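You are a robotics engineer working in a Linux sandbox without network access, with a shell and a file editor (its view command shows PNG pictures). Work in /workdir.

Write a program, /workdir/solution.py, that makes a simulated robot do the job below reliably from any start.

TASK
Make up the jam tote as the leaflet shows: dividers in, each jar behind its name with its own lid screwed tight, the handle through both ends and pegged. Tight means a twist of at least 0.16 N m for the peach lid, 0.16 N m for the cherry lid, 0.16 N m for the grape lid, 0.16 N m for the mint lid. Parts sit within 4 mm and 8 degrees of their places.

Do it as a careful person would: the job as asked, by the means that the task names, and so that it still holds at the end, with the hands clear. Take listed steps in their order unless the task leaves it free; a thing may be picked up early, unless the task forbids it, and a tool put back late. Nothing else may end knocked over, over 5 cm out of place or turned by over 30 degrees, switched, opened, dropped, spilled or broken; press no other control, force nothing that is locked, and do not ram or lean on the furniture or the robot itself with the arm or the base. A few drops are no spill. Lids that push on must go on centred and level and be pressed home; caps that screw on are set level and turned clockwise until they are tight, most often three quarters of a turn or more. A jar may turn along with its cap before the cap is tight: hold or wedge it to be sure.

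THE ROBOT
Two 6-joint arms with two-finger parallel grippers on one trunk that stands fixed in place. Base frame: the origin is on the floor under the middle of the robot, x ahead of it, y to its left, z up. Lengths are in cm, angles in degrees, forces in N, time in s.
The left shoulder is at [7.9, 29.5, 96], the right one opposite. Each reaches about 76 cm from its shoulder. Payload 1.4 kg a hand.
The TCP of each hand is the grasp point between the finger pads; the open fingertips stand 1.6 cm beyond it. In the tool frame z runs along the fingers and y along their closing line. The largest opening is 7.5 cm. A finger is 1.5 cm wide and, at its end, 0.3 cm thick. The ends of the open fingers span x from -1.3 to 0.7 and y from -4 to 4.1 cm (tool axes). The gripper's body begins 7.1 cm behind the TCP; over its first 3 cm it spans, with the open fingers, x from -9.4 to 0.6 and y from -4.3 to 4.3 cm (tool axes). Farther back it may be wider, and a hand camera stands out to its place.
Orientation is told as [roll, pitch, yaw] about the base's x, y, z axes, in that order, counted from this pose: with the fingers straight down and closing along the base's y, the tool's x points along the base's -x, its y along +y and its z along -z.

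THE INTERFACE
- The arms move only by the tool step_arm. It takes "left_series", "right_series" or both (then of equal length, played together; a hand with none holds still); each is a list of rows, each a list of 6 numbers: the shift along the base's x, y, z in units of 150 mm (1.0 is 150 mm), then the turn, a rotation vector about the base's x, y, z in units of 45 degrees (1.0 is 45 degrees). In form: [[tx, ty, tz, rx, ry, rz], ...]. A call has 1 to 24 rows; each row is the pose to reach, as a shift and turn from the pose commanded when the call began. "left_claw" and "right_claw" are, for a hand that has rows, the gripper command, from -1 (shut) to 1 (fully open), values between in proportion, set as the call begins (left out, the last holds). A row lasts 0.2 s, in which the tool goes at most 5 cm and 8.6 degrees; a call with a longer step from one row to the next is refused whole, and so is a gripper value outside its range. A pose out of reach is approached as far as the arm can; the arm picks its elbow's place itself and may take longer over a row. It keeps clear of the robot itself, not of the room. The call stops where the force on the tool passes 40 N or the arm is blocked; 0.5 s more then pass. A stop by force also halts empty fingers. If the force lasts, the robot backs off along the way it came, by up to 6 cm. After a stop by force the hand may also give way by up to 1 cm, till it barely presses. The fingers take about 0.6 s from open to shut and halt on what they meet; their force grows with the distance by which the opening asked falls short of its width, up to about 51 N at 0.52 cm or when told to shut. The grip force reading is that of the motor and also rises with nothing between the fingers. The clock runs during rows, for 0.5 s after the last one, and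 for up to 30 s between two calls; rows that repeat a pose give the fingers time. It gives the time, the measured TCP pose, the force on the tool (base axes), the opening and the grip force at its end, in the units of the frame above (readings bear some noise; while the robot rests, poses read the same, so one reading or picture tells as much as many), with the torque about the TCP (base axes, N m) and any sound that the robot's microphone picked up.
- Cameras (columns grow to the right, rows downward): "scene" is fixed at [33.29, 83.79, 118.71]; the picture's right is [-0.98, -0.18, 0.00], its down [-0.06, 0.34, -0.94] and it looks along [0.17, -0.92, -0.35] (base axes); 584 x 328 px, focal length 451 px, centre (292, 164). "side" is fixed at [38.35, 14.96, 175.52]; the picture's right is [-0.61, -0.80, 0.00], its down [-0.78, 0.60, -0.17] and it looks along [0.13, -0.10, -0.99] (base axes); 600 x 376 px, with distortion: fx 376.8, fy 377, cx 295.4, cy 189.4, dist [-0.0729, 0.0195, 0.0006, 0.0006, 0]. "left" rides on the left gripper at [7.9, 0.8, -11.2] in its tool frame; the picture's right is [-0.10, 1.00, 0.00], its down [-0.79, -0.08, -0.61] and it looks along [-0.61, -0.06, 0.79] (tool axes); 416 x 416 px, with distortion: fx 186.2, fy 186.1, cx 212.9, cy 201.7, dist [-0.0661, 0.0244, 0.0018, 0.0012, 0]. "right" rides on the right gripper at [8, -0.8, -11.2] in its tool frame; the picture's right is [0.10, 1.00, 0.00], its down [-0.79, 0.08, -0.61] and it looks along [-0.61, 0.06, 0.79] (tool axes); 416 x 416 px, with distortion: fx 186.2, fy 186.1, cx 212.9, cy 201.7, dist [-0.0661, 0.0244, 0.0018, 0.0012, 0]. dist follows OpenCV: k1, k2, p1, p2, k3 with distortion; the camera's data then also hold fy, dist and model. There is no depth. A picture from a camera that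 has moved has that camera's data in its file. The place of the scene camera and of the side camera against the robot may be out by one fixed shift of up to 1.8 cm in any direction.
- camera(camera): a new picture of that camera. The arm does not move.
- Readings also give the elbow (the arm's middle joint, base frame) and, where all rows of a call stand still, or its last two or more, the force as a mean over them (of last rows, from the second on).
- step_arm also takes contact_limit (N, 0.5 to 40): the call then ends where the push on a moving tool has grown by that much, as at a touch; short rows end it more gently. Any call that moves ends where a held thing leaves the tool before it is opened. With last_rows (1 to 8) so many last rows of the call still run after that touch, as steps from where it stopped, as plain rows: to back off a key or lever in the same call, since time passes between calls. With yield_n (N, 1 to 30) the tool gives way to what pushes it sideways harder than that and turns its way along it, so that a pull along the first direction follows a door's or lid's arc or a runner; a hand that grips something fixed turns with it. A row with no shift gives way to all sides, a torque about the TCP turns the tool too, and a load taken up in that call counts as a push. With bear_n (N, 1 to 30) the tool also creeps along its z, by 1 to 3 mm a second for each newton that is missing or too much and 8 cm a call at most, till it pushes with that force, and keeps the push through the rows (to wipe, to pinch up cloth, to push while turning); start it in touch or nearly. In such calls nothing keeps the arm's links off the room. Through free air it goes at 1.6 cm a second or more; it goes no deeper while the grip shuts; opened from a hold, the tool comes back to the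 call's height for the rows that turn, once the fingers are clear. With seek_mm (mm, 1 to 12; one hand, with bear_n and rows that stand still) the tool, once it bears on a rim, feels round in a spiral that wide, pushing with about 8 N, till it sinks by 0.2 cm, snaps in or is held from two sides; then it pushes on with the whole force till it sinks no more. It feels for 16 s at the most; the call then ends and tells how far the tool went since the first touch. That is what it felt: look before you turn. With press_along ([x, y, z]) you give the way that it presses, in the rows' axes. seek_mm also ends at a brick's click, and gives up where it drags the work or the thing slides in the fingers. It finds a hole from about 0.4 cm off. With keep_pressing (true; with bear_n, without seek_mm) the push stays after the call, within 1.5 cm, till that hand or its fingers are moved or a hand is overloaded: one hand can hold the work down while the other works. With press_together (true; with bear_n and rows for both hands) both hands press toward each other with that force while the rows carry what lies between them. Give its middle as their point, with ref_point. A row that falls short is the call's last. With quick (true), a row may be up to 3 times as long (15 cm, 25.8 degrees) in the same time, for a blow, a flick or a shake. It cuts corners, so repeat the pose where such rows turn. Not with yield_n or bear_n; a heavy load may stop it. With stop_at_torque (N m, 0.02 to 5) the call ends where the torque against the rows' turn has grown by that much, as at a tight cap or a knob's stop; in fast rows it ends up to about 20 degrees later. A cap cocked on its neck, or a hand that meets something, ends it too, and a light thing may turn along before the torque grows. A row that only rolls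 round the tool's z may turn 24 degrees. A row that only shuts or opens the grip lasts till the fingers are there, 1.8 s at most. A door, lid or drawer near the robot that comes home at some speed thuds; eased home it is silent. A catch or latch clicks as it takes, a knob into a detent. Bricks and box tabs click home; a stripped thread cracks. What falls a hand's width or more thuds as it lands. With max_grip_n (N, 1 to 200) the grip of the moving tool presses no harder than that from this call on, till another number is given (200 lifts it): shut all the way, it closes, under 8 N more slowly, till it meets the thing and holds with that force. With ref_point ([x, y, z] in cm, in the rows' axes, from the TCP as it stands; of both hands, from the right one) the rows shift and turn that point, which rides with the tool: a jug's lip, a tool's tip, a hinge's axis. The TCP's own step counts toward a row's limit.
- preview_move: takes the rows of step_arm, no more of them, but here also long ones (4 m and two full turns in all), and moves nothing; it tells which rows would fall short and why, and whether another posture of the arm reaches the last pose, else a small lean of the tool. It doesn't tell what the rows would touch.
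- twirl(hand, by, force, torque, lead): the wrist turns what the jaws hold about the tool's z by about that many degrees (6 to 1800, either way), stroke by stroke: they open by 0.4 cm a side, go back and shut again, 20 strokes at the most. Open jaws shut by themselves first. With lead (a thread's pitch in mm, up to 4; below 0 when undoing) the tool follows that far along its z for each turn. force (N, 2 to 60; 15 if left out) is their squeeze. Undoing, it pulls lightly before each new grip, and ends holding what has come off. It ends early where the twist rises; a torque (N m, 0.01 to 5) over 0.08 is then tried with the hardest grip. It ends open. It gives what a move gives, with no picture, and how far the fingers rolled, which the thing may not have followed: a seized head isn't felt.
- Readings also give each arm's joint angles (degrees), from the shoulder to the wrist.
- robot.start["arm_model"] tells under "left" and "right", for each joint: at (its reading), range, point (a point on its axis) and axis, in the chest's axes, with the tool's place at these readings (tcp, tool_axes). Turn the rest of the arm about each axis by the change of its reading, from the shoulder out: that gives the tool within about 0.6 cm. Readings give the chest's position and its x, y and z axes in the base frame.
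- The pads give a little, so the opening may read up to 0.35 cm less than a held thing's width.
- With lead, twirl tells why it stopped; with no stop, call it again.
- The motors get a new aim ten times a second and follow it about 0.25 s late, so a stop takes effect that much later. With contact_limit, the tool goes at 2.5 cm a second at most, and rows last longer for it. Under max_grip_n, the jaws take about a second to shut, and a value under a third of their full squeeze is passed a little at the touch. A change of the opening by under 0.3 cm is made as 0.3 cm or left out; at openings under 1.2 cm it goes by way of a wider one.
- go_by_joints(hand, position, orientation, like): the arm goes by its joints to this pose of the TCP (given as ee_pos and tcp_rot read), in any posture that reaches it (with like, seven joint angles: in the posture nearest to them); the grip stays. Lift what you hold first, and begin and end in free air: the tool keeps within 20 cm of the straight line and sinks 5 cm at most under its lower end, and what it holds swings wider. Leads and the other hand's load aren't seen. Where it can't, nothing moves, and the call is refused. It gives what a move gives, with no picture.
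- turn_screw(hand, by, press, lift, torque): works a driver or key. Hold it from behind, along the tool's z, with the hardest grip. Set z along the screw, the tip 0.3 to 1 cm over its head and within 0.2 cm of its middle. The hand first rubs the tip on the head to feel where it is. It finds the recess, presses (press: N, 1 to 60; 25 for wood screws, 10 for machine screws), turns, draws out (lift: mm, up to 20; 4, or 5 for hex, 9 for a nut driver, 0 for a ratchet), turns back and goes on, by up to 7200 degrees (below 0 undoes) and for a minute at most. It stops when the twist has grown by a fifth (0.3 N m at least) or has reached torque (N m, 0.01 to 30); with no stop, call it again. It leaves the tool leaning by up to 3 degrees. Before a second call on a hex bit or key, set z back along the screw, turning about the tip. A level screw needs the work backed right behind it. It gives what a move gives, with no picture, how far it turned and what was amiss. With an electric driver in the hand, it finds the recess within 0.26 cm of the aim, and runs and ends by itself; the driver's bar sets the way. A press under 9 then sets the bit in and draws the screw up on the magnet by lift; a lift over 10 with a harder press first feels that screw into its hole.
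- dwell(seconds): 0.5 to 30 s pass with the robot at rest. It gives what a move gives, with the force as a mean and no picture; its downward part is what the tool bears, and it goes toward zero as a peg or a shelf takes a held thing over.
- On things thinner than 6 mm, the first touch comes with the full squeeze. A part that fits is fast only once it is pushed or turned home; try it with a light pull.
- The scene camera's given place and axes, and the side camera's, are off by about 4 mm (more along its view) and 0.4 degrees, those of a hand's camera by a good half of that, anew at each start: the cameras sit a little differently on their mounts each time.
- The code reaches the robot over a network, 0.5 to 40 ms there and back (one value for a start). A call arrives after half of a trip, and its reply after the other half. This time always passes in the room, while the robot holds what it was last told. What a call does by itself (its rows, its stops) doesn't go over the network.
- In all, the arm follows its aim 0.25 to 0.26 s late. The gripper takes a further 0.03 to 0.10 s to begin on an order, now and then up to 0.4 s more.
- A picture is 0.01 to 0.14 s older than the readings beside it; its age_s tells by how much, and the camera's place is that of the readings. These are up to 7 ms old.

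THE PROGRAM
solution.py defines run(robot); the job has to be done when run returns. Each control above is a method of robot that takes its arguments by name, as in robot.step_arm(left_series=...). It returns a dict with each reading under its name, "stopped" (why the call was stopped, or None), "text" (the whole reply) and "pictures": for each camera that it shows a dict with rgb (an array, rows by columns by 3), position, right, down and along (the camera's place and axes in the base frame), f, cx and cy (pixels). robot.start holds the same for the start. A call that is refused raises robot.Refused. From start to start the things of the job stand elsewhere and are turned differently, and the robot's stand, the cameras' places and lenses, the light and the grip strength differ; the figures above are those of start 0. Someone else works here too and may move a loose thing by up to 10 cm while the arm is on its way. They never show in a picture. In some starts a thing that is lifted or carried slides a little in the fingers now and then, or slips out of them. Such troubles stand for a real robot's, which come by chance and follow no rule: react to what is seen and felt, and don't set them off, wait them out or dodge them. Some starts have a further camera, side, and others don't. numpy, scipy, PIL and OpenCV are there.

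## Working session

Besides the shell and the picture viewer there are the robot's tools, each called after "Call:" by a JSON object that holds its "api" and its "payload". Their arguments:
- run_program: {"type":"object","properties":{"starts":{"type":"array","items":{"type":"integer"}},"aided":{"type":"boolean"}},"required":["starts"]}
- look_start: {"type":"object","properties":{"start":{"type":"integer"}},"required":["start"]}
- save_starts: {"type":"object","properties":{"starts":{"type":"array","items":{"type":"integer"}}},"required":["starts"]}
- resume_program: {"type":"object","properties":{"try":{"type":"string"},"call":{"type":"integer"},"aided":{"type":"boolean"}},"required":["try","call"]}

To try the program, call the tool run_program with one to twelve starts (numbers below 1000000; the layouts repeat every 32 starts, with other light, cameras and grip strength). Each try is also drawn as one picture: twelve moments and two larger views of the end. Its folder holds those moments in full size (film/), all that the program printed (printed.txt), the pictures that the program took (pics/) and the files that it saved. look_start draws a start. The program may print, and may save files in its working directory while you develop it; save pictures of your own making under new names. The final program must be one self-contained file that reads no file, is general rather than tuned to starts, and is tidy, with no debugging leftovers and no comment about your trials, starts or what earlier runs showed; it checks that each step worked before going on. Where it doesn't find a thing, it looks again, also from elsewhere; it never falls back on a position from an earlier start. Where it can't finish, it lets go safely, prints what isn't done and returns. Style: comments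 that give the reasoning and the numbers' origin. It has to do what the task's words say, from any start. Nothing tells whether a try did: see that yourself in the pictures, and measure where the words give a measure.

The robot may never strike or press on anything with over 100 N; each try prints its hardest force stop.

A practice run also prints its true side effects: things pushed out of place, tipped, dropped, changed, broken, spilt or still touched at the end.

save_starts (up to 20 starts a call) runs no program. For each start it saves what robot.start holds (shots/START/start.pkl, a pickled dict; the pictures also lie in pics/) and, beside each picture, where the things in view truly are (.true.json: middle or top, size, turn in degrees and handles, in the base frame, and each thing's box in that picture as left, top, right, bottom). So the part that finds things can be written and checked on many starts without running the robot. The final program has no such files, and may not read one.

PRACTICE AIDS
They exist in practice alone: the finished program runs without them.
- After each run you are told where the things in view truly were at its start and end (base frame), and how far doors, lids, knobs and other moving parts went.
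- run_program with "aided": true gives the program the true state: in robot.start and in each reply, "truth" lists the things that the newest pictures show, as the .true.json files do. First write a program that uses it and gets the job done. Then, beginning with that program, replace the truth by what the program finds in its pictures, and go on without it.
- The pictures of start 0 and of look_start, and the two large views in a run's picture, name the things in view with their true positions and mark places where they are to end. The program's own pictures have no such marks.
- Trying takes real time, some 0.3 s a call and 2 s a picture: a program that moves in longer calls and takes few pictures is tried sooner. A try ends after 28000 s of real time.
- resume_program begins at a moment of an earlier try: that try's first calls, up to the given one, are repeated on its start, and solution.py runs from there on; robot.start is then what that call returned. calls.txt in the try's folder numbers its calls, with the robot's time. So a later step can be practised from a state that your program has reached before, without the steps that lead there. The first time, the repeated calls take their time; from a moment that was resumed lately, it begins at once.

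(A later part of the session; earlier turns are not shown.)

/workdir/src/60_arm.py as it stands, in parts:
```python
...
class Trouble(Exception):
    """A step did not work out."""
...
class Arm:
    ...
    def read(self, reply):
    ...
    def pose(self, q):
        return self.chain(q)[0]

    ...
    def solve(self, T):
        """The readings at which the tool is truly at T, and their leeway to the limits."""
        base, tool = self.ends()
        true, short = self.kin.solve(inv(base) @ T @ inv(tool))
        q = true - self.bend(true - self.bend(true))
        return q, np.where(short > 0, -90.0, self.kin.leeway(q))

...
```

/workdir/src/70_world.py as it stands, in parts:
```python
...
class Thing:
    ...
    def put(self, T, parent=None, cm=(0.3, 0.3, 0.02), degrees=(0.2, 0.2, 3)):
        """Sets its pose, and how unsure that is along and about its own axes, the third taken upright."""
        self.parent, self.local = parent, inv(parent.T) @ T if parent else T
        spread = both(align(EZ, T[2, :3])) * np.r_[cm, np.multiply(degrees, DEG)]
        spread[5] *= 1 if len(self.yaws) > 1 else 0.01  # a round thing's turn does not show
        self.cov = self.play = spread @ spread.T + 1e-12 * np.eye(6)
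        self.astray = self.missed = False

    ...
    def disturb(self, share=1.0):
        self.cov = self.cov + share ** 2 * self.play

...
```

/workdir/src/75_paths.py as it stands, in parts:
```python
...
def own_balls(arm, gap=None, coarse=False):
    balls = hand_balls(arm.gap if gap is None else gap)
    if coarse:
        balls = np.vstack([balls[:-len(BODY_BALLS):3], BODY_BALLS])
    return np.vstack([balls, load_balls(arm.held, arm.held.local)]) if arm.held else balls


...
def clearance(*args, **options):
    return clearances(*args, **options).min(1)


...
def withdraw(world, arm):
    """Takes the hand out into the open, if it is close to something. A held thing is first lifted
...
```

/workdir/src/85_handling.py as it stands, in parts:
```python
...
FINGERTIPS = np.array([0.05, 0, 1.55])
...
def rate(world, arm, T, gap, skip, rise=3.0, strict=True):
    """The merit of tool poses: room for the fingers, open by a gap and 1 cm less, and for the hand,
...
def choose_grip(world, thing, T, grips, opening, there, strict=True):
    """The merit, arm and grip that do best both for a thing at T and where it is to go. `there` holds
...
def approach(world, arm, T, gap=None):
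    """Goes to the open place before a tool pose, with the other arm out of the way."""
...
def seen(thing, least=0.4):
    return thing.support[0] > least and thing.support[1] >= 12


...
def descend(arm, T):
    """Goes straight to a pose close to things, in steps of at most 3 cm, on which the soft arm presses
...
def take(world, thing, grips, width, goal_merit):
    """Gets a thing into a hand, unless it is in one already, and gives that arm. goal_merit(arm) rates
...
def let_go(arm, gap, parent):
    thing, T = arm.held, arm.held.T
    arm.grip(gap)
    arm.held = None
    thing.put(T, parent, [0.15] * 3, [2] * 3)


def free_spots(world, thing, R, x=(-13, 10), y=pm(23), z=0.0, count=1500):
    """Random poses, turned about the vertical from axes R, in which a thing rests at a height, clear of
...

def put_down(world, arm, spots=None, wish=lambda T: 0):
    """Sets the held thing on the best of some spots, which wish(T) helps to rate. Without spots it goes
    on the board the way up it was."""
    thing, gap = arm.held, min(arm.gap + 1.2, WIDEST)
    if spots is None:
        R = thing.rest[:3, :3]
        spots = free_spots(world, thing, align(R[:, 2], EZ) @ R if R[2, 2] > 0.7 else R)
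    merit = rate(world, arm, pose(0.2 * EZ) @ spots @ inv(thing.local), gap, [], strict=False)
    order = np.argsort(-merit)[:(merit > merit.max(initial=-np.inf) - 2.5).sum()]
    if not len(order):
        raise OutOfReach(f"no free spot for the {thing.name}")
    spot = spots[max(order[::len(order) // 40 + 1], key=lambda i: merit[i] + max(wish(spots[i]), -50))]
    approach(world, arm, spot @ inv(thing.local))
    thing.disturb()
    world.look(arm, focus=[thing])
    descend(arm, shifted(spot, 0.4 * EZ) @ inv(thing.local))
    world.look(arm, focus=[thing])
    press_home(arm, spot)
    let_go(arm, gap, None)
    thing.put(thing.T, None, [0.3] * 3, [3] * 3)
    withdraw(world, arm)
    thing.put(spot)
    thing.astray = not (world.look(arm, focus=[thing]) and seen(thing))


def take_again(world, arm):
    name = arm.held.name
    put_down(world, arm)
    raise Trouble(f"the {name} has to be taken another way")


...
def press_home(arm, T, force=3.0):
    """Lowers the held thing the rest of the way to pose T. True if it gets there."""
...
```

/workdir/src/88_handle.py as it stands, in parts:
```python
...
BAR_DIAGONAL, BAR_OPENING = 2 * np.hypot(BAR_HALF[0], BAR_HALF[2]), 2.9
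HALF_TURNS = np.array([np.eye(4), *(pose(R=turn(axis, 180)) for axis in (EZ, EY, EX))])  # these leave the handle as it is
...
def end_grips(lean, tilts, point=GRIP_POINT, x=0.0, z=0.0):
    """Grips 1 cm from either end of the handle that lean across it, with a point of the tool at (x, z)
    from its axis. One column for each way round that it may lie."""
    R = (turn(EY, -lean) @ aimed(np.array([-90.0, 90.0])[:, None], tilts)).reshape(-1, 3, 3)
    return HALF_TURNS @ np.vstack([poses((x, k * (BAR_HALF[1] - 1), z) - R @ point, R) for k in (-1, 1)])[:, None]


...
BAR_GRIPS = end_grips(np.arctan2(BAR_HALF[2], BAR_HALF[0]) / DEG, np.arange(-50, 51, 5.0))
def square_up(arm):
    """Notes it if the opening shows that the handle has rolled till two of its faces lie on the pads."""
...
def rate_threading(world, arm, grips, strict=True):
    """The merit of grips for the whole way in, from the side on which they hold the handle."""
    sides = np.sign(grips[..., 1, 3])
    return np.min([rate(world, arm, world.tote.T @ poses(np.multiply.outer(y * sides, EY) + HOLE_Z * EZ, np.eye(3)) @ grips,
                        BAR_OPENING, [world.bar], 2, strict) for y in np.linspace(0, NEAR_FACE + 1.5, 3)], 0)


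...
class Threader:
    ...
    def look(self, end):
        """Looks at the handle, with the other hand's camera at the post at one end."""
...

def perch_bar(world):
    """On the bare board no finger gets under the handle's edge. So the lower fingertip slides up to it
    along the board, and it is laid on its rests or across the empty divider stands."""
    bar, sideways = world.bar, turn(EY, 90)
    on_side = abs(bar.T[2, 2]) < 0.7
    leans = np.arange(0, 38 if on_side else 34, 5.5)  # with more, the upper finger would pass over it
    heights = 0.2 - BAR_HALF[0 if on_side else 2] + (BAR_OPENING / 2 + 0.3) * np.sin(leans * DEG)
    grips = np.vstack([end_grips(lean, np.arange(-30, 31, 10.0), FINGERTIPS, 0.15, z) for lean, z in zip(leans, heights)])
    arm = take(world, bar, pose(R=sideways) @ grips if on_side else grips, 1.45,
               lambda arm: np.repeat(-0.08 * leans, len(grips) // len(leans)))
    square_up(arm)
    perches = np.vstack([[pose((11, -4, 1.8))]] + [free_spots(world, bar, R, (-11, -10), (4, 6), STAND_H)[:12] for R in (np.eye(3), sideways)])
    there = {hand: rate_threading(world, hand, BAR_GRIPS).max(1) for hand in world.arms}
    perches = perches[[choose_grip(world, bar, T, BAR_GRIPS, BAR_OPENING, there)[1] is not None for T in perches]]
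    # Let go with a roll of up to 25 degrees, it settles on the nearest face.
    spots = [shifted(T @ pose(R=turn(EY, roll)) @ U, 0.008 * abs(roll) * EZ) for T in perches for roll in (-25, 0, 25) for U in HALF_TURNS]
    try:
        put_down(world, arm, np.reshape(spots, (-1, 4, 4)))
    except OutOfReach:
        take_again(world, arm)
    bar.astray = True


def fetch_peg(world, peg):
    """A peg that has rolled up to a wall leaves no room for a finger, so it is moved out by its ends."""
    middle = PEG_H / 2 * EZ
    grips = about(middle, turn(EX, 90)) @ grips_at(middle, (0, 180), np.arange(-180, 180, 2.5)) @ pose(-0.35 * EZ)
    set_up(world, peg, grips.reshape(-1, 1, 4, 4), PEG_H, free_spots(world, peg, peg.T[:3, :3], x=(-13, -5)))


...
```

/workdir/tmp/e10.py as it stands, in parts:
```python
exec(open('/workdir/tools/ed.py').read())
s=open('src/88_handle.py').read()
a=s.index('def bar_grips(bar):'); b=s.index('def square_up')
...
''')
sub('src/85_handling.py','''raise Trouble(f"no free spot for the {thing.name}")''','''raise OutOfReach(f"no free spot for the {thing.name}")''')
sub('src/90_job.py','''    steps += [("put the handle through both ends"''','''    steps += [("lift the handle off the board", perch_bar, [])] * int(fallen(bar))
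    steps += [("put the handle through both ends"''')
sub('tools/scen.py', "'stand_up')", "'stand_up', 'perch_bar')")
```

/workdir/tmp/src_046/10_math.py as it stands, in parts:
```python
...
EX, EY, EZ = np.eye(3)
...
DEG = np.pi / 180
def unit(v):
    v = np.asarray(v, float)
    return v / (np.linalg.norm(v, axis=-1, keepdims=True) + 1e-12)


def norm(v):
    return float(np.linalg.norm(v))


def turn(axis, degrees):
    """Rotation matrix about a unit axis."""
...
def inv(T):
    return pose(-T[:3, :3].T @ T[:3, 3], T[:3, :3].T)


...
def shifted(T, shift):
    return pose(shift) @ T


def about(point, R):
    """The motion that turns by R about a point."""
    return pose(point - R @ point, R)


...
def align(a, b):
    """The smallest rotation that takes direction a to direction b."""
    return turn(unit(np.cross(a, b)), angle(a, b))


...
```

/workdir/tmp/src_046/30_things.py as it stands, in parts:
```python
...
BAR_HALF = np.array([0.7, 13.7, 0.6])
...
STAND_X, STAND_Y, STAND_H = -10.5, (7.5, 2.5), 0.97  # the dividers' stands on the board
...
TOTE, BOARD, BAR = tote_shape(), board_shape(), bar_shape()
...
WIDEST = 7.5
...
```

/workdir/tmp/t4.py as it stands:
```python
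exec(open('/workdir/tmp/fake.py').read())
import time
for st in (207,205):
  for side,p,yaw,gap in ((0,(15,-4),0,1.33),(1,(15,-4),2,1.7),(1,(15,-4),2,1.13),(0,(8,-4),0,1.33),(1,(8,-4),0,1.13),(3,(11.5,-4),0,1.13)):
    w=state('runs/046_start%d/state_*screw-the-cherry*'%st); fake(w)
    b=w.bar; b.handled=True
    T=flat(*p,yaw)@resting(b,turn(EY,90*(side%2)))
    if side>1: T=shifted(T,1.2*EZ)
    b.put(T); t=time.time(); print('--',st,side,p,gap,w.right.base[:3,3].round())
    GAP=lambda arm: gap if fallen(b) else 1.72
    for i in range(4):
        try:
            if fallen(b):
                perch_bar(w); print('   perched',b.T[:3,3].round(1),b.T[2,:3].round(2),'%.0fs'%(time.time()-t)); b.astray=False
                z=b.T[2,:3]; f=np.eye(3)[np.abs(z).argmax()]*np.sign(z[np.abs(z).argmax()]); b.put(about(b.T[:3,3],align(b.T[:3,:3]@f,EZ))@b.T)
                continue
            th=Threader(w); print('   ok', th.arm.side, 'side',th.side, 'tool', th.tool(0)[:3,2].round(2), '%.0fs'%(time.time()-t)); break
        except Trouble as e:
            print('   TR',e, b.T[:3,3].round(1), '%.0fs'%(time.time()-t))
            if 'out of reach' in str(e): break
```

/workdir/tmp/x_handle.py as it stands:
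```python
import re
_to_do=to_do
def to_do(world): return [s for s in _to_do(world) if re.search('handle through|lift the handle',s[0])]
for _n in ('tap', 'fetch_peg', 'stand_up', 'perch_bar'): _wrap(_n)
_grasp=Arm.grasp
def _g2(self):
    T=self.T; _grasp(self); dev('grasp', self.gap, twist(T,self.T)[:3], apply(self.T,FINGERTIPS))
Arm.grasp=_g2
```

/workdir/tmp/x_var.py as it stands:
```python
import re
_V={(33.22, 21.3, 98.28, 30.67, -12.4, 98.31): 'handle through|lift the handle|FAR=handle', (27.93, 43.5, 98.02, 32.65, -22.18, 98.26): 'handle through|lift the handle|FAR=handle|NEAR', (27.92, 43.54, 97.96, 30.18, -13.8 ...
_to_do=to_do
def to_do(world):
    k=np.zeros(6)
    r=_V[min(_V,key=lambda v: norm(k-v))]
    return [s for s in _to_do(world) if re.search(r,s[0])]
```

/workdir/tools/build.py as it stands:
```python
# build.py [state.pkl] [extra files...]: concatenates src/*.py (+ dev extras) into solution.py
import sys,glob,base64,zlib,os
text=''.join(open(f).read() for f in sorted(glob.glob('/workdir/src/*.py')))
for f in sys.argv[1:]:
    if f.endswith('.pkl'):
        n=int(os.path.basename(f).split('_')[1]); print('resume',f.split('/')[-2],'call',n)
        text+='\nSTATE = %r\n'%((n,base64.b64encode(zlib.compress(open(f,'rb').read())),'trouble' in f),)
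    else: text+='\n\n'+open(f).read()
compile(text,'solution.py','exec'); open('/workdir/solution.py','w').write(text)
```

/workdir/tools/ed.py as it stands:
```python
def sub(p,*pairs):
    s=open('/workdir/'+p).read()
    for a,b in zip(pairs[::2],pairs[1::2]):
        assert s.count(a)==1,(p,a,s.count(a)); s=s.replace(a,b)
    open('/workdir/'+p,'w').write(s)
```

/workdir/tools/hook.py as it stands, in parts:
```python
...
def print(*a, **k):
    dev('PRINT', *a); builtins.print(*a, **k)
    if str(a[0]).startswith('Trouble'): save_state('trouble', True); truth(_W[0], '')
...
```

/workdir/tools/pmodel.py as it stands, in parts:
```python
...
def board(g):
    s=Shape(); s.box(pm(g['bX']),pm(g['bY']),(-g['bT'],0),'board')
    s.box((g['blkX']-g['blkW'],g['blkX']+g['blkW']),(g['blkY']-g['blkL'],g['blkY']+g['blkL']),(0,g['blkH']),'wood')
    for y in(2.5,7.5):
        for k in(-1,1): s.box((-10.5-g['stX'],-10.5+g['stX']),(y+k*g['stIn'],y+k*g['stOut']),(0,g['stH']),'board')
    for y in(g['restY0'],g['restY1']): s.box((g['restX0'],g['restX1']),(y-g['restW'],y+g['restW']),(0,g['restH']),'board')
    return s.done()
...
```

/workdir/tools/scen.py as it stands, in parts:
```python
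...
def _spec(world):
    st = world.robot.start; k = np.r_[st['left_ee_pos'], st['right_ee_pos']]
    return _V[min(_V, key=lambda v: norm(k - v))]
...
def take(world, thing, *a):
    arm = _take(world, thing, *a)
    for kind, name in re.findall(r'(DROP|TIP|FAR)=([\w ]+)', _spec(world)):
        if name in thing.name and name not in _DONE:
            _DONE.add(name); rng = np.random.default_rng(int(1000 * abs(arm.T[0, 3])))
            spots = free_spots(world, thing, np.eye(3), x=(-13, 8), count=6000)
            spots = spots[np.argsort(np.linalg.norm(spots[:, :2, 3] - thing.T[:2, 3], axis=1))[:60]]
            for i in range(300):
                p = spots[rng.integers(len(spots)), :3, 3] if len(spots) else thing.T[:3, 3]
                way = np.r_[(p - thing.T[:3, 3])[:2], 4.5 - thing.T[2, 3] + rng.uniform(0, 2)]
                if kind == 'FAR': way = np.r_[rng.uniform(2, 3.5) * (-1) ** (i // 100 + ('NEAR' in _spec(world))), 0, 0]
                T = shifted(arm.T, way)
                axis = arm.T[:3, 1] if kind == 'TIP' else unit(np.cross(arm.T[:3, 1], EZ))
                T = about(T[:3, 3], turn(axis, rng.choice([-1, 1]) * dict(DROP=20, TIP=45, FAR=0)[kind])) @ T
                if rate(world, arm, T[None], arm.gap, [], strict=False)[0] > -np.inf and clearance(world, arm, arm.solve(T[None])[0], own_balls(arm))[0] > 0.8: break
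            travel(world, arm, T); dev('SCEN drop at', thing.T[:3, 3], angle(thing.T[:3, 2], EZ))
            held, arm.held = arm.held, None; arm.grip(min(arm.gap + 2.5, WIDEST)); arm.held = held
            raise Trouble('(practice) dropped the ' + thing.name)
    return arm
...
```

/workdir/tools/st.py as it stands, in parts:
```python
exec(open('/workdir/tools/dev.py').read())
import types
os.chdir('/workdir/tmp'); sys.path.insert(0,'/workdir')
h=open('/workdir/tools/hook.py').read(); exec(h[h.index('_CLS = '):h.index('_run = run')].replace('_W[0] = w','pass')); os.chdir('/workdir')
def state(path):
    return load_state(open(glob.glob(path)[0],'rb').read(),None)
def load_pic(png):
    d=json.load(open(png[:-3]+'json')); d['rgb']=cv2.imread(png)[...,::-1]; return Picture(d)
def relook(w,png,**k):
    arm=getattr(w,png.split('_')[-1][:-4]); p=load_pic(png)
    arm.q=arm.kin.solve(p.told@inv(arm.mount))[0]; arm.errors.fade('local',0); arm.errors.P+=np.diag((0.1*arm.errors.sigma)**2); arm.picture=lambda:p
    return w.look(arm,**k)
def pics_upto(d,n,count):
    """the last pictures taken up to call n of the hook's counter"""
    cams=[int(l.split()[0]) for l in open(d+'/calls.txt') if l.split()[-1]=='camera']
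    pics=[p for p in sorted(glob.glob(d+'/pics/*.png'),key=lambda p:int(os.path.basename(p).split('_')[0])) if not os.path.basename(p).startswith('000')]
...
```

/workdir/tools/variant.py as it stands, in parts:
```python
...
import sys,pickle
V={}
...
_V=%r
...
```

```bash
cd /workdir && grep -v "TEXT\|STATE" runs/049_start1/dev.txt | sed 's/TRUTH.*\(handle bar[^;]*;\).*/TRUTH \1/; s/| tote[^|]*//' | cut -c1-210 | sed -n 1,62p
```

```text
[31] travel calls 2 0.5s right at [-0.57 -0.2  12.03] course -13 tilt 28 q [ 26. -36.  40.  60.   3.  39.] err [ 0.27 -0.2   0.27]
[32] look True 0.4s r 0.86/1720 [ 0.02 -0.1  -0.05] 
[32] recover calls 5 1.2s 
[33] travel calls 1 0.0s left at [-22.2  36.8  26.2] course -10 tilt 15 q [  5. -93.  86.  82.   4.  13.] err [ 0.06  0.02 -0.02]
[34] travel calls 1 0.0s right at [5.31 0.86 7.21] course 37 tilt 47 q [ 26. -33.  53.  25.  -4. -12.] err [ 0.2  -0.21  0.06]
[35] look True 0.2s r 0.74/1220 [ 0.1   0.04 -0.02]
[37] travel calls 1 0.5s right at [ 13.85 -15.52   8.55] course 83 tilt 43 q [  8. -23.  30.  47. -19. -78.] err [0.1  0.47 0.16]
[38] look True 0.2s r 0.81/370 [-0.15  0.19 -0.09] | handle 0.72/83 [-0.11 -0.4  -0.    0.02  0.03  0.12]
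[41] look True 0.2s r 0.81/316 [ 0.05 -0.06  0.02] | handle 0.65/85 [-0.01  0.01 -0.    0.02  0.01 -0.01]
[45] settle calls 4 0.0s (True, array([ 0.02,  0.05, -0.02,  0.14,  0.32, -0.21]))
[48] grasp 1.3 [0.63 0.04 0.03] [ 15.15 -15.32   1.19]
[50] pick calls 15 1.5s right handle gap 1.30
[51] travel calls 1 0.1s right at [ 10.4  -17.41   6.8 ] course 90 tilt 38 q [  5. -23.  29.  58. -26. -87.] err [-0.23 -0.06 -0.17]
[52] look True 0.2s r 0.79/534 [-0.07  0.05 -0.04] | handle 0.63/49 [-0.19 -0.09 -0.13  4.34 -2.13  2.56]
[54] look True 0.2s r 0.79/503 [-0.03  0.04  0.01] | handle 0.67/44 [-0.04 -0.04  0.03 -0.05 -0.19 -0.07]
[56] press_home calls 2 0.0s (np.True_, array([-0.18,  0.02, -0.91, -0.19,  0.35,  0.01]))
[59] look True 0.7s r 0.75/670 [-0.    0.04 -0.04] | handle 0.26/61 [  2.39   0.53  -0.    -0.08   0.03 -19.85]
[59] put_down calls 9 1.9s 
[59] perch_bar calls 24 4.0s 
[60] travel calls 1 0.5s right at [ 1.55 -3.65 11.79] course 81 tilt 31 q [ 24. -39.  46.  56. -11. -60.] err [0.06 0.07 0.27]
[61] look True 0.2s r 0.84/922 [ 0.05 -0.12  0.01]
[63] travel calls 1 0.5s right at [  9.03 -18.53   5.9 ] course 75 tilt 37 q [  6. -29.  44.  47. -19. -71.] err [-0.02 -0.02 -0.11]
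[64] look True 0.2s r 0.74/639 [0.01 0.12 0.02] | handle 0.52/72 [-0.47  0.12  0.    0.04 -0.02 -1.77]
[67] look True 0.7s r 0.72/594 [-0.02  0.02 -0.01] | handle 0.54/62 [ 0.59  2.35  0.03 -1.59  0.22  3.34]
[67] pick TROUBLE the handle seems to have moved
[67] perch_bar TROUBLE the handle seems to have moved
[67] PRINT Trouble (lift the handle off the board): the handle seems to have moved
[67] TRUTH handle bar [68.1, -9.5, 76.2] yaw -105.0 tilt 4;
[69] travel calls 1 0.4s right at [-2.28 -2.34 11.64] course 47 tilt 47 q [ 24. -54.  80.  21. -13. -20.] err [-0.01 -0.   -0.04]
[70] look True 0.4s r 0.86/1826 [ 0.   -0.05  0.  ] 
[70] recover calls 3 1.2s 
[72] travel calls 2 0.7s right at [  9.02 -16.84  11.6 ] course -101 tilt 43 q [ 14. -40.  58.  42.  31. 109.] err [ 0.07 -0.17  0.13]
[73] look True 0.2s r 0.91/589 [ 0.08 -0.    0.08] | handle 0.91/156 [-0.27 -0.16  0.02 -0.03  0.18 -0.61]
[78] pick TROUBLE the right hand met something
[78] PRINT Trouble (put the handle through both ends): the right hand met something
[78] TRUTH handle bar [68.1, -9.5, 76.2] yaw -105.0 tilt 4;
[80] travel calls 1 0.1s right at [-1.86  2.94 12.6 ] course -3 tilt 48 q [ 34. -50.  73.  24.  18.  34.] err [0.1  0.03 0.22]
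[81] look True 0.4s r 0.86/1741 [-0.   -0.01 -0.02] 
[81] recover calls 3 0.9s 
[83] travel calls 2 1.4s right at [  6.32 -19.39   6.09] course 79 tilt 52 q [  4. -44.  83.   6. -23. -80.] err [0.03 0.09 0.07]
[84] look True 0.2s r 0.76/617 [-0.02  0.06  0.07] | handle 0.96/69 [-0.19 -0.12  0.01  0.07  0.03  0.28]
[87] look True 0.2s r 0.80/520 [-0.    0.05  0.02] | handle 0.93/42 [-0.   -0.04  0.01 -0.13  0.03 -0.17]
[89] settle calls 2 0.0s (True, array([-0.01, -0.05,  0.05, -0.06,  0.04, -0.23]))
[91] grasp 1.73 [ 0.   -0.08 -0.03] [  9.56 -17.12   1.58]
[93] pick calls 12 2.5s right handle gap 1.73
[93] put_down TROUBLE no free spot for the handle
[93] PRINT Trouble (put the handle through both ends): no free spot for the handle
[93] TRUTH handle bar [68.0, -9.4, 76.2] yaw -103.0 tilt 4;
[95] travel calls 1 0.2s left at [-0.64  2.23 11.73] course 1 tilt 35 q [-33. -35.  40.  51. -11. -36.] err [-0.02 -0.07  0.26]
[96] look True 0.4s l 0.81/1870 [0.61 0.12 0.29] 
[96] recover calls 3 0.9s 
[96] put_down TROUBLE no free spot for the handle
[96] PRINT Trouble (put the handle through both ends): no free spot for the handle
[96] TRUTH handle bar [68.5, -9.3, 84.7] yaw -104.0 tilt 4;
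[98] look True 0.4s l 0.80/1880 [ 0.01 -0.01  0.  ] 
[98] recover calls 2 0.7s 
[98] put_down TROUBLE no free spot for the handle
[98] PRINT Trouble (put the handle through both ends): no free spot for the handle
[98] TRUTH handle bar [68.6, -9.2, 84.8] yaw -104.0 tilt 4;
[100] look True 0.4s l 0.79/1896 [-0.01 -0.01 -0.02] 
[100] recover calls 2 0.7s 
[100] put_down TROUBLE no free spot for the handle
```

```bash
cd /workdir && cat > tmp/e11.py <<'EOF'
exec(open('/workdir/tools/ed.py').read())
s=open('src/88_handle.py').read()
a=s.index('def perch_bar'); b=s.index('def fetch_peg')
s=s[:a]+'''def perches(world):
    """Poses across the empty divider stands, from which the handle can be taken for threading. They
    include a roll of 25 degrees, from which it settles on the nearest face."""
    bar, there = world.bar, {arm: rate_threading(world, arm, BAR_GRIPS).max(1) for arm in world.arms}
    level = [T for roll in (0, 90) for T in free_spots(world, bar, turn(EY, roll), (-11, -10), (4.3, 5.7), STAND_H)[:12]
             if abs(T[1, 1]) > 0.9 and choose_grip(world, bar, T, BAR_GRIPS, BAR_OPENING, there)[1]]
    return np.reshape([shifted(T @ pose(R=turn(EY, roll)) @ U, 0.008 * abs(roll) * EZ)
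                       for T in level for roll in (-25, 0, 25) for U in HALF_TURNS], (-1, 4, 4))


def perch_bar(world):
    """Moves the handle from the bare board, where no finger gets under its edge, to the divider stands.
    The lower fingertip slides up to it along the board."""
    bar, leans = world.bar, np.arange(0, 34, 5.5)  # with more lean, the upper finger would pass over it
    on_side = abs(bar.T[2, 2]) < 0.7
    heights = 0.2 - BAR_HALF[0 if on_side else 2] + (BAR_OPENING / 2 + 0.3) * np.sin(leans * DEG)
    grips = np.vstack([end_grips(lean, np.arange(-30, 31, 10.0), FINGERTIPS, 0.15, z) for lean, z in zip(leans, heights)])
    arm = take(world, bar, pose(R=turn(EY, 90 * on_side)) @ grips, 1.45,
               lambda arm: np.repeat(-0.08 * leans, len(grips) // len(leans)))
    square_up(arm)
    put_down(world, arm)


'''+s[b:]
open('src/88_handle.py','w').write(s)
s=open('src/85_handling.py').read()
a=s.index('def put_down'); b=s.index('def take_again')
s=s[:a]+'''def put_down(world, arm, spots=None, wish=lambda T: 0):
    """Sets the held thing on the best of some spots, which wish(T) helps to rate. Without spots it goes
    on the board the way up it was; the handle, by choice, on a perch."""
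    thing, R = arm.held, arm.held.rest[:3, :3]
    gap = min(arm.gap + (2.4 if thing.shape is BAR else 1.2), WIDEST)
    rated = lambda: rate(world, arm, pose(0.2 * EZ) @ spots @ inv(thing.local), gap, [], strict=False)
    if thing.shape is BAR:
        spots = perches(world)
    if spots is None or thing.shape is BAR and not np.isfinite(rated()).any():
        spots = free_spots(world, thing, align(R[:, 2], EZ) @ R if R[2, 2] > 0.7 else R)
    merit = rated()
    order = np.argsort(-merit)[:(merit > merit.max(initial=-np.inf) - 2.5).sum()]
    if not len(order):
        raise Trouble(f"no free spot for the {thing.name}")
    spot = spots[max(order[::len(order) // 40 + 1], key=lambda i: merit[i] + max(wish(spots[i]), -50))]
    approach(world, arm, spot @ inv(thing.local))
    thing.disturb()
    world.look(arm, focus=[thing])
    descend(arm, shifted(spot, 0.4 * EZ) @ inv(thing.local))
    world.look(arm, focus=[thing])
    press_home(arm, spot)
    let_go(arm, gap, None)
    thing.put(thing.T, None, [0.3] * 3, [3] * 3)
    withdraw(world, arm)
    thing.put(spot)
    thing.astray = not (world.look(arm, focus=[thing]) and seen(thing)) or thing.shape is BAR


'''+s[b:]
open('src/85_handling.py','w').write(s)
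EOF
python3 tmp/e11.py; python3 - <<'EOF'
s=open('/workdir/tmp/t4.py').read().replace("(207,205)","(207,)").replace("(1,(15,-4),2,1.13),","").replace("(1,(8,-4),0,1.13),","")
open('/workdir/tmp/t4.py','w').write(s)
EOF
OMP_NUM_THREADS=1 timeout 550 python3 tmp/t4.py; ls runs/044_start128/state_07*; python3 tools/build.py runs/047_start1/state_0027_trouble.pkl tools/hook.py tmp/x_handle.py
```

```text
-- 207 0 (15, -4) 1.33 [-56.   9. -75.]
   perched [-11.    5.3   1.6] [0. 0. 1.] 9s
   ok right side -1.0 tool [ 0.59  0.43 -0.69] 18s
-- 207 1 (15, -4) 1.7 [-56.   9. -75.]
   perched [-11.    5.7   1.9] [-0.91  0.   -0.42] 9s
   ok right side -1.0 tool [ 0.61 -0.34 -0.71] 19s
-- 207 0 (8, -4) 1.33 [-56.   9. -75.]
   perched [-10.1   5.2   1.8] [0.42 0.   0.91] 13s
   ok right side -1.0 tool [ 0.61  0.34 -0.71] 16s
-- 207 3 (11.5, -4) 1.13 [-56.   9. -75.]
   TR the handle had to be moved first [-10.9   5.4   1.9] 11s
runs/044_start128/state_0738_screw-the-cherry-lid-tight.pkl
runs/044_start128/state_0752_trouble.pkl
runs/044_start128/state_0761_trouble.pkl
runs/044_start128/state_0763_trouble.pkl
runs/044_start128/state_0764_trouble.pkl
runs/044_start128/state_0765_trouble.pkl
runs/044_start128/state_0766_trouble.pkl
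runs/044_start128/state_0767_trouble.pkl
runs/044_start128/state_0768_end.pkl
resume 047_start1 call 27Traceback (most recent call last):
  File "/workdir/tmp/t4.py", line 17, in <module>
    th=Threader(w); print('   ok', th.arm.side, 'side',th.side, 'tool', th.tool(0)[:3,2].round(2), '%.0fs'%(time.time()-t)); break
  File "/workdir/src/88_handle.py", line 68, in __init__
    self.arm = take(world, self.bar, BAR_GRIPS, BAR_DIAGONAL, lambda arm: rate_threading(world, arm, BAR_GRIPS).max(1))
               ~~~~^^^^^^^^^^^^^^^^^^^^^^^^^^^^^^^^^^^^^^^^^^^^^^^^^^^^^^^^^^^^^^^^^^^^^^^^^^^^^^^^^^^^^^^^^^^^^^^^^^^^
  File "/workdir/src/85_handling.py", line 211, in take
    require(world, thing)
    ~~~~~~~^^^^^^^^^^^^^^
  File "/workdir/src/80_looking.py", line 114, in require
    if (thing.local is None or thing.astray) and not search_for(world, [thing]):
                                                     ~~~~~~~~~~^^^^^^^^^^^^^^^^
  File "/workdir/src/80_looking.py", line 105, in search_for
    fresh.append(world.views[-1])
                 ~~~~~~~~~~~^^^^
IndexError: list index out of range
```

Call:
{"api": "resume_program", "payload": {"try": "047_start1", "call": 27, "aided": true}}

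```text
start 1: the program ran to its end; ended at 122 s after 34 calls; force stops 0; side effects: w tote handle is still touched; picture: runs/050_start1/film.png
truly, at the start (base frame, cm): divider middle [45.5, 3.5, 76.4], turned -90.0 degrees; divider middle [45.5, -1.5, 76.4], turned -90.0 degrees; peach jam jar middle [61.0, 18.5, 77.4], turned -90.0 degrees; cherry jam jar middle [43.7, 17.3, 77.4], turned -106.0 degrees; grape jam jar middle [53.0, 13.0, 77.4], turned -90.0 degrees; mint jam jar middle [67.5, 12.5, 77.4], turned -90.0 degrees; handle bar middle [67.5, -8.0, 76.6], turned -90.0 degrees; handle peg middle [45.5, -7.8, 76.6], turned -90.0 degrees; handle peg middle [45.5, -12.2, 76.6], turned -90.0 degrees; peach lid middle [53.0, -21.0, 75.4], turned -90.0 degrees; cherry lid middle [61.0, -26.5, 75.4], turned -90.0 degrees; grape lid middle [44.5, -19.0, 75.4], turned -90.0 degrees; mint lid middle [45.5, -26.8, 75.4], turned -90.0 degrees; wooden tote middle [56.0, -4.0, 81.1], turned -90.0 degrees; prep board middle [56.0, -4.0, 75.4], turned -90.0 degrees; orange t-shirt middle [61.1, 39.3, 77.2], its own corners (two of the hem, then the upper outer ends) [[61.6, 31.4, 74.1], [60.7, 38.6, 74.1], [70.9, 44.2, 74.1], [53.4, 33.8, 74.1]], the middle of its top edge [63.3, 47.7, 74.5], 21% lying open
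truly, at the end (base frame, cm): divider middle [45.5, 3.5, 76.4], turned -90.0 degrees; divider middle [45.5, -1.5, 76.4], turned -90.0 degrees; peach jam jar middle [61.0, 18.5, 77.4], turned -90.0 degrees; cherry jam jar middle [43.7, 17.3, 77.4], turned -106.0 degrees; grape jam jar middle [53.0, 13.0, 77.4], turned -90.0 degrees; mint jam jar middle [67.5, 12.5, 77.4], turned -90.0 degrees; handle bar middle [73.5, -8.2, 81.2], turned -98.0 degrees; handle peg middle [45.5, -7.8, 76.6], turned -90.0 degrees; handle peg middle [45.5, -12.2, 76.6], turned -90.0 degrees; peach lid middle [53.0, -21.0, 75.4], turned -90.0 degrees; cherry lid middle [61.0, -26.5, 75.4], turned -90.0 degrees; grape lid middle [44.5, -19.0, 75.4], turned -90.0 degrees; mint lid middle [45.5, -26.8, 75.4], turned -90.0 degrees; jam tote leaflet middle [87.9, -4.5, 87.3], turned -84.0 degrees; wooden tote middle [56.0, -4.0, 81.1], turned -90.0 degrees; prep board middle [56.0, -4.0, 75.4], turned -90.0 degrees
Trouble (lift the handle off the board): no free spot for the handle
Trouble (lift the handle off the board): no free spot for the handle
Trouble (lift the handle off the board): no free spot for the handle
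Trouble (lift the handle off the board): no free spot for the handle
Trouble (lift the handle off the board): no free spot for the handle
Trouble (lift the handle off the board): no free spot for the handle
Trouble (clearing the right hand): no free spot for the handle
Trouble (clearing the right hand): no free spot for the handle
```

```bash
cd /workdir && cat > tmp/t6.py <<'EOF'
exec(open('/workdir/tools/st.py').read())
w=state('runs/047_start7/state_*trouble*')
arm=[a for a in w.arms if a.held][0]; thing=arm.held; print(arm.T.round(2), arm.q.round())
spots = free_spots(w, thing, np.eye(3), x=(-13, 8), count=6000); print(len(spots))
spots = spots[np.argsort(np.linalg.norm(spots[:, :2, 3] - thing.T[:2, 3], axis=1))[:60]]
for p in spots[::12,:3,3]:
  for k in (-45,45):
    T=shifted(arm.T,np.r_[(p - thing.T[:3, 3])[:2], 5 - thing.T[2, 3]]); T=about(T[:3,3],turn(arm.T[:3,1],k))@T
    q,l=arm.solve(T[None]); print(p.round(),k,q.round(),l.round(),clearance(w,arm,q,own_balls(arm)).round(1))
EOF
OMP_NUM_THREADS=1 python3 tmp/t6.py
```

```text
[[-0.47  0.42  0.78  4.01]
 [ 0.21  0.91 -0.37 21.38]
 [-0.86 -0.   -0.51  8.48]
 [ 0.    0.    0.    1.  ]] [ -9. -52.  95. -13.  15.   9.]
567
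[ 5. 21.  0.] -45 [[ -7. -29. 106. -94.  19.  -3.]] [-20.] [-3.2]
[ 5. 21.  0.] 45 [[-12. -15.  -1.  90.   6.  13.]] [-90.] [2.5]
[ 4. 20.  0.] -45 [[ -8. -29. 106. -94.  17.  -3.]] [-20.] [-3.2]
[ 4. 20.  0.] 45 [[-13. -15.  -1.  90.   5.  12.]] [-90.] [1.8]
[ 4. 22.  0.] -45 [[ -6. -29. 107. -95.  20.  -3.]] [-21.] [-3.2]
[ 4. 22.  0.] 45 [[-11. -15.  -1.  90.   6.  14.]] [-90.] [2.5]
[ 3. 20.  0.] -45 [[ -9. -29. 108. -96.  17.  -3.]] [-22.] [-3.2]
[ 3. 20.  0.] 45 [[-13. -15.  -1.  90.   5.  12.]] [-90.] [1.6]
[ 5. 22.  0.] -45 [[ -5. -28. 105. -93.  21.  -3.]] [-19.] [-3.2]
[ 5. 22.  0.] 45 [[-11. -15.  -1.  90.   6.  14.]] [-90.] [2.5]
```

```bash
cd /workdir && python3 - <<'EOF'
exec(open('/workdir/tools/ed.py').read())
sub('tools/scen.py',"axis=1))[:60]]","axis=1))[:60 + 400 * (kind == 'TIP')]]",
"axis = arm.T[:3, 1] if kind == 'TIP' else","axis = unit(rng.normal(size=3) * (1, 1, 0)) if kind == 'TIP' else","TIP=45","TIP=60",
"* (-1) ** (i // 100 + ('NEAR' in _spec(world)))","* (-1) ** (i // 100 + ('NEAR' in _spec(world))) - 0.7")
EOF
H="divider|handle through|lift the handle"; python3 tools/variant.py "0,1,10:$H|FAR=handle" "2:$H|FAR=handle|NEAR" "7:peach jar|stand|TIP=peach jar" "12:grape jar|stand|TIP=grape jar" "3:mint jar|stand|TIP=mint jar" "6,13:divider|stand|TIP=divider" "15:$H|TIP=handle" && python3 tools/build.py tools/hook.py tmp/x_var.py tools/scen.py
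```

```text
(no output)
```

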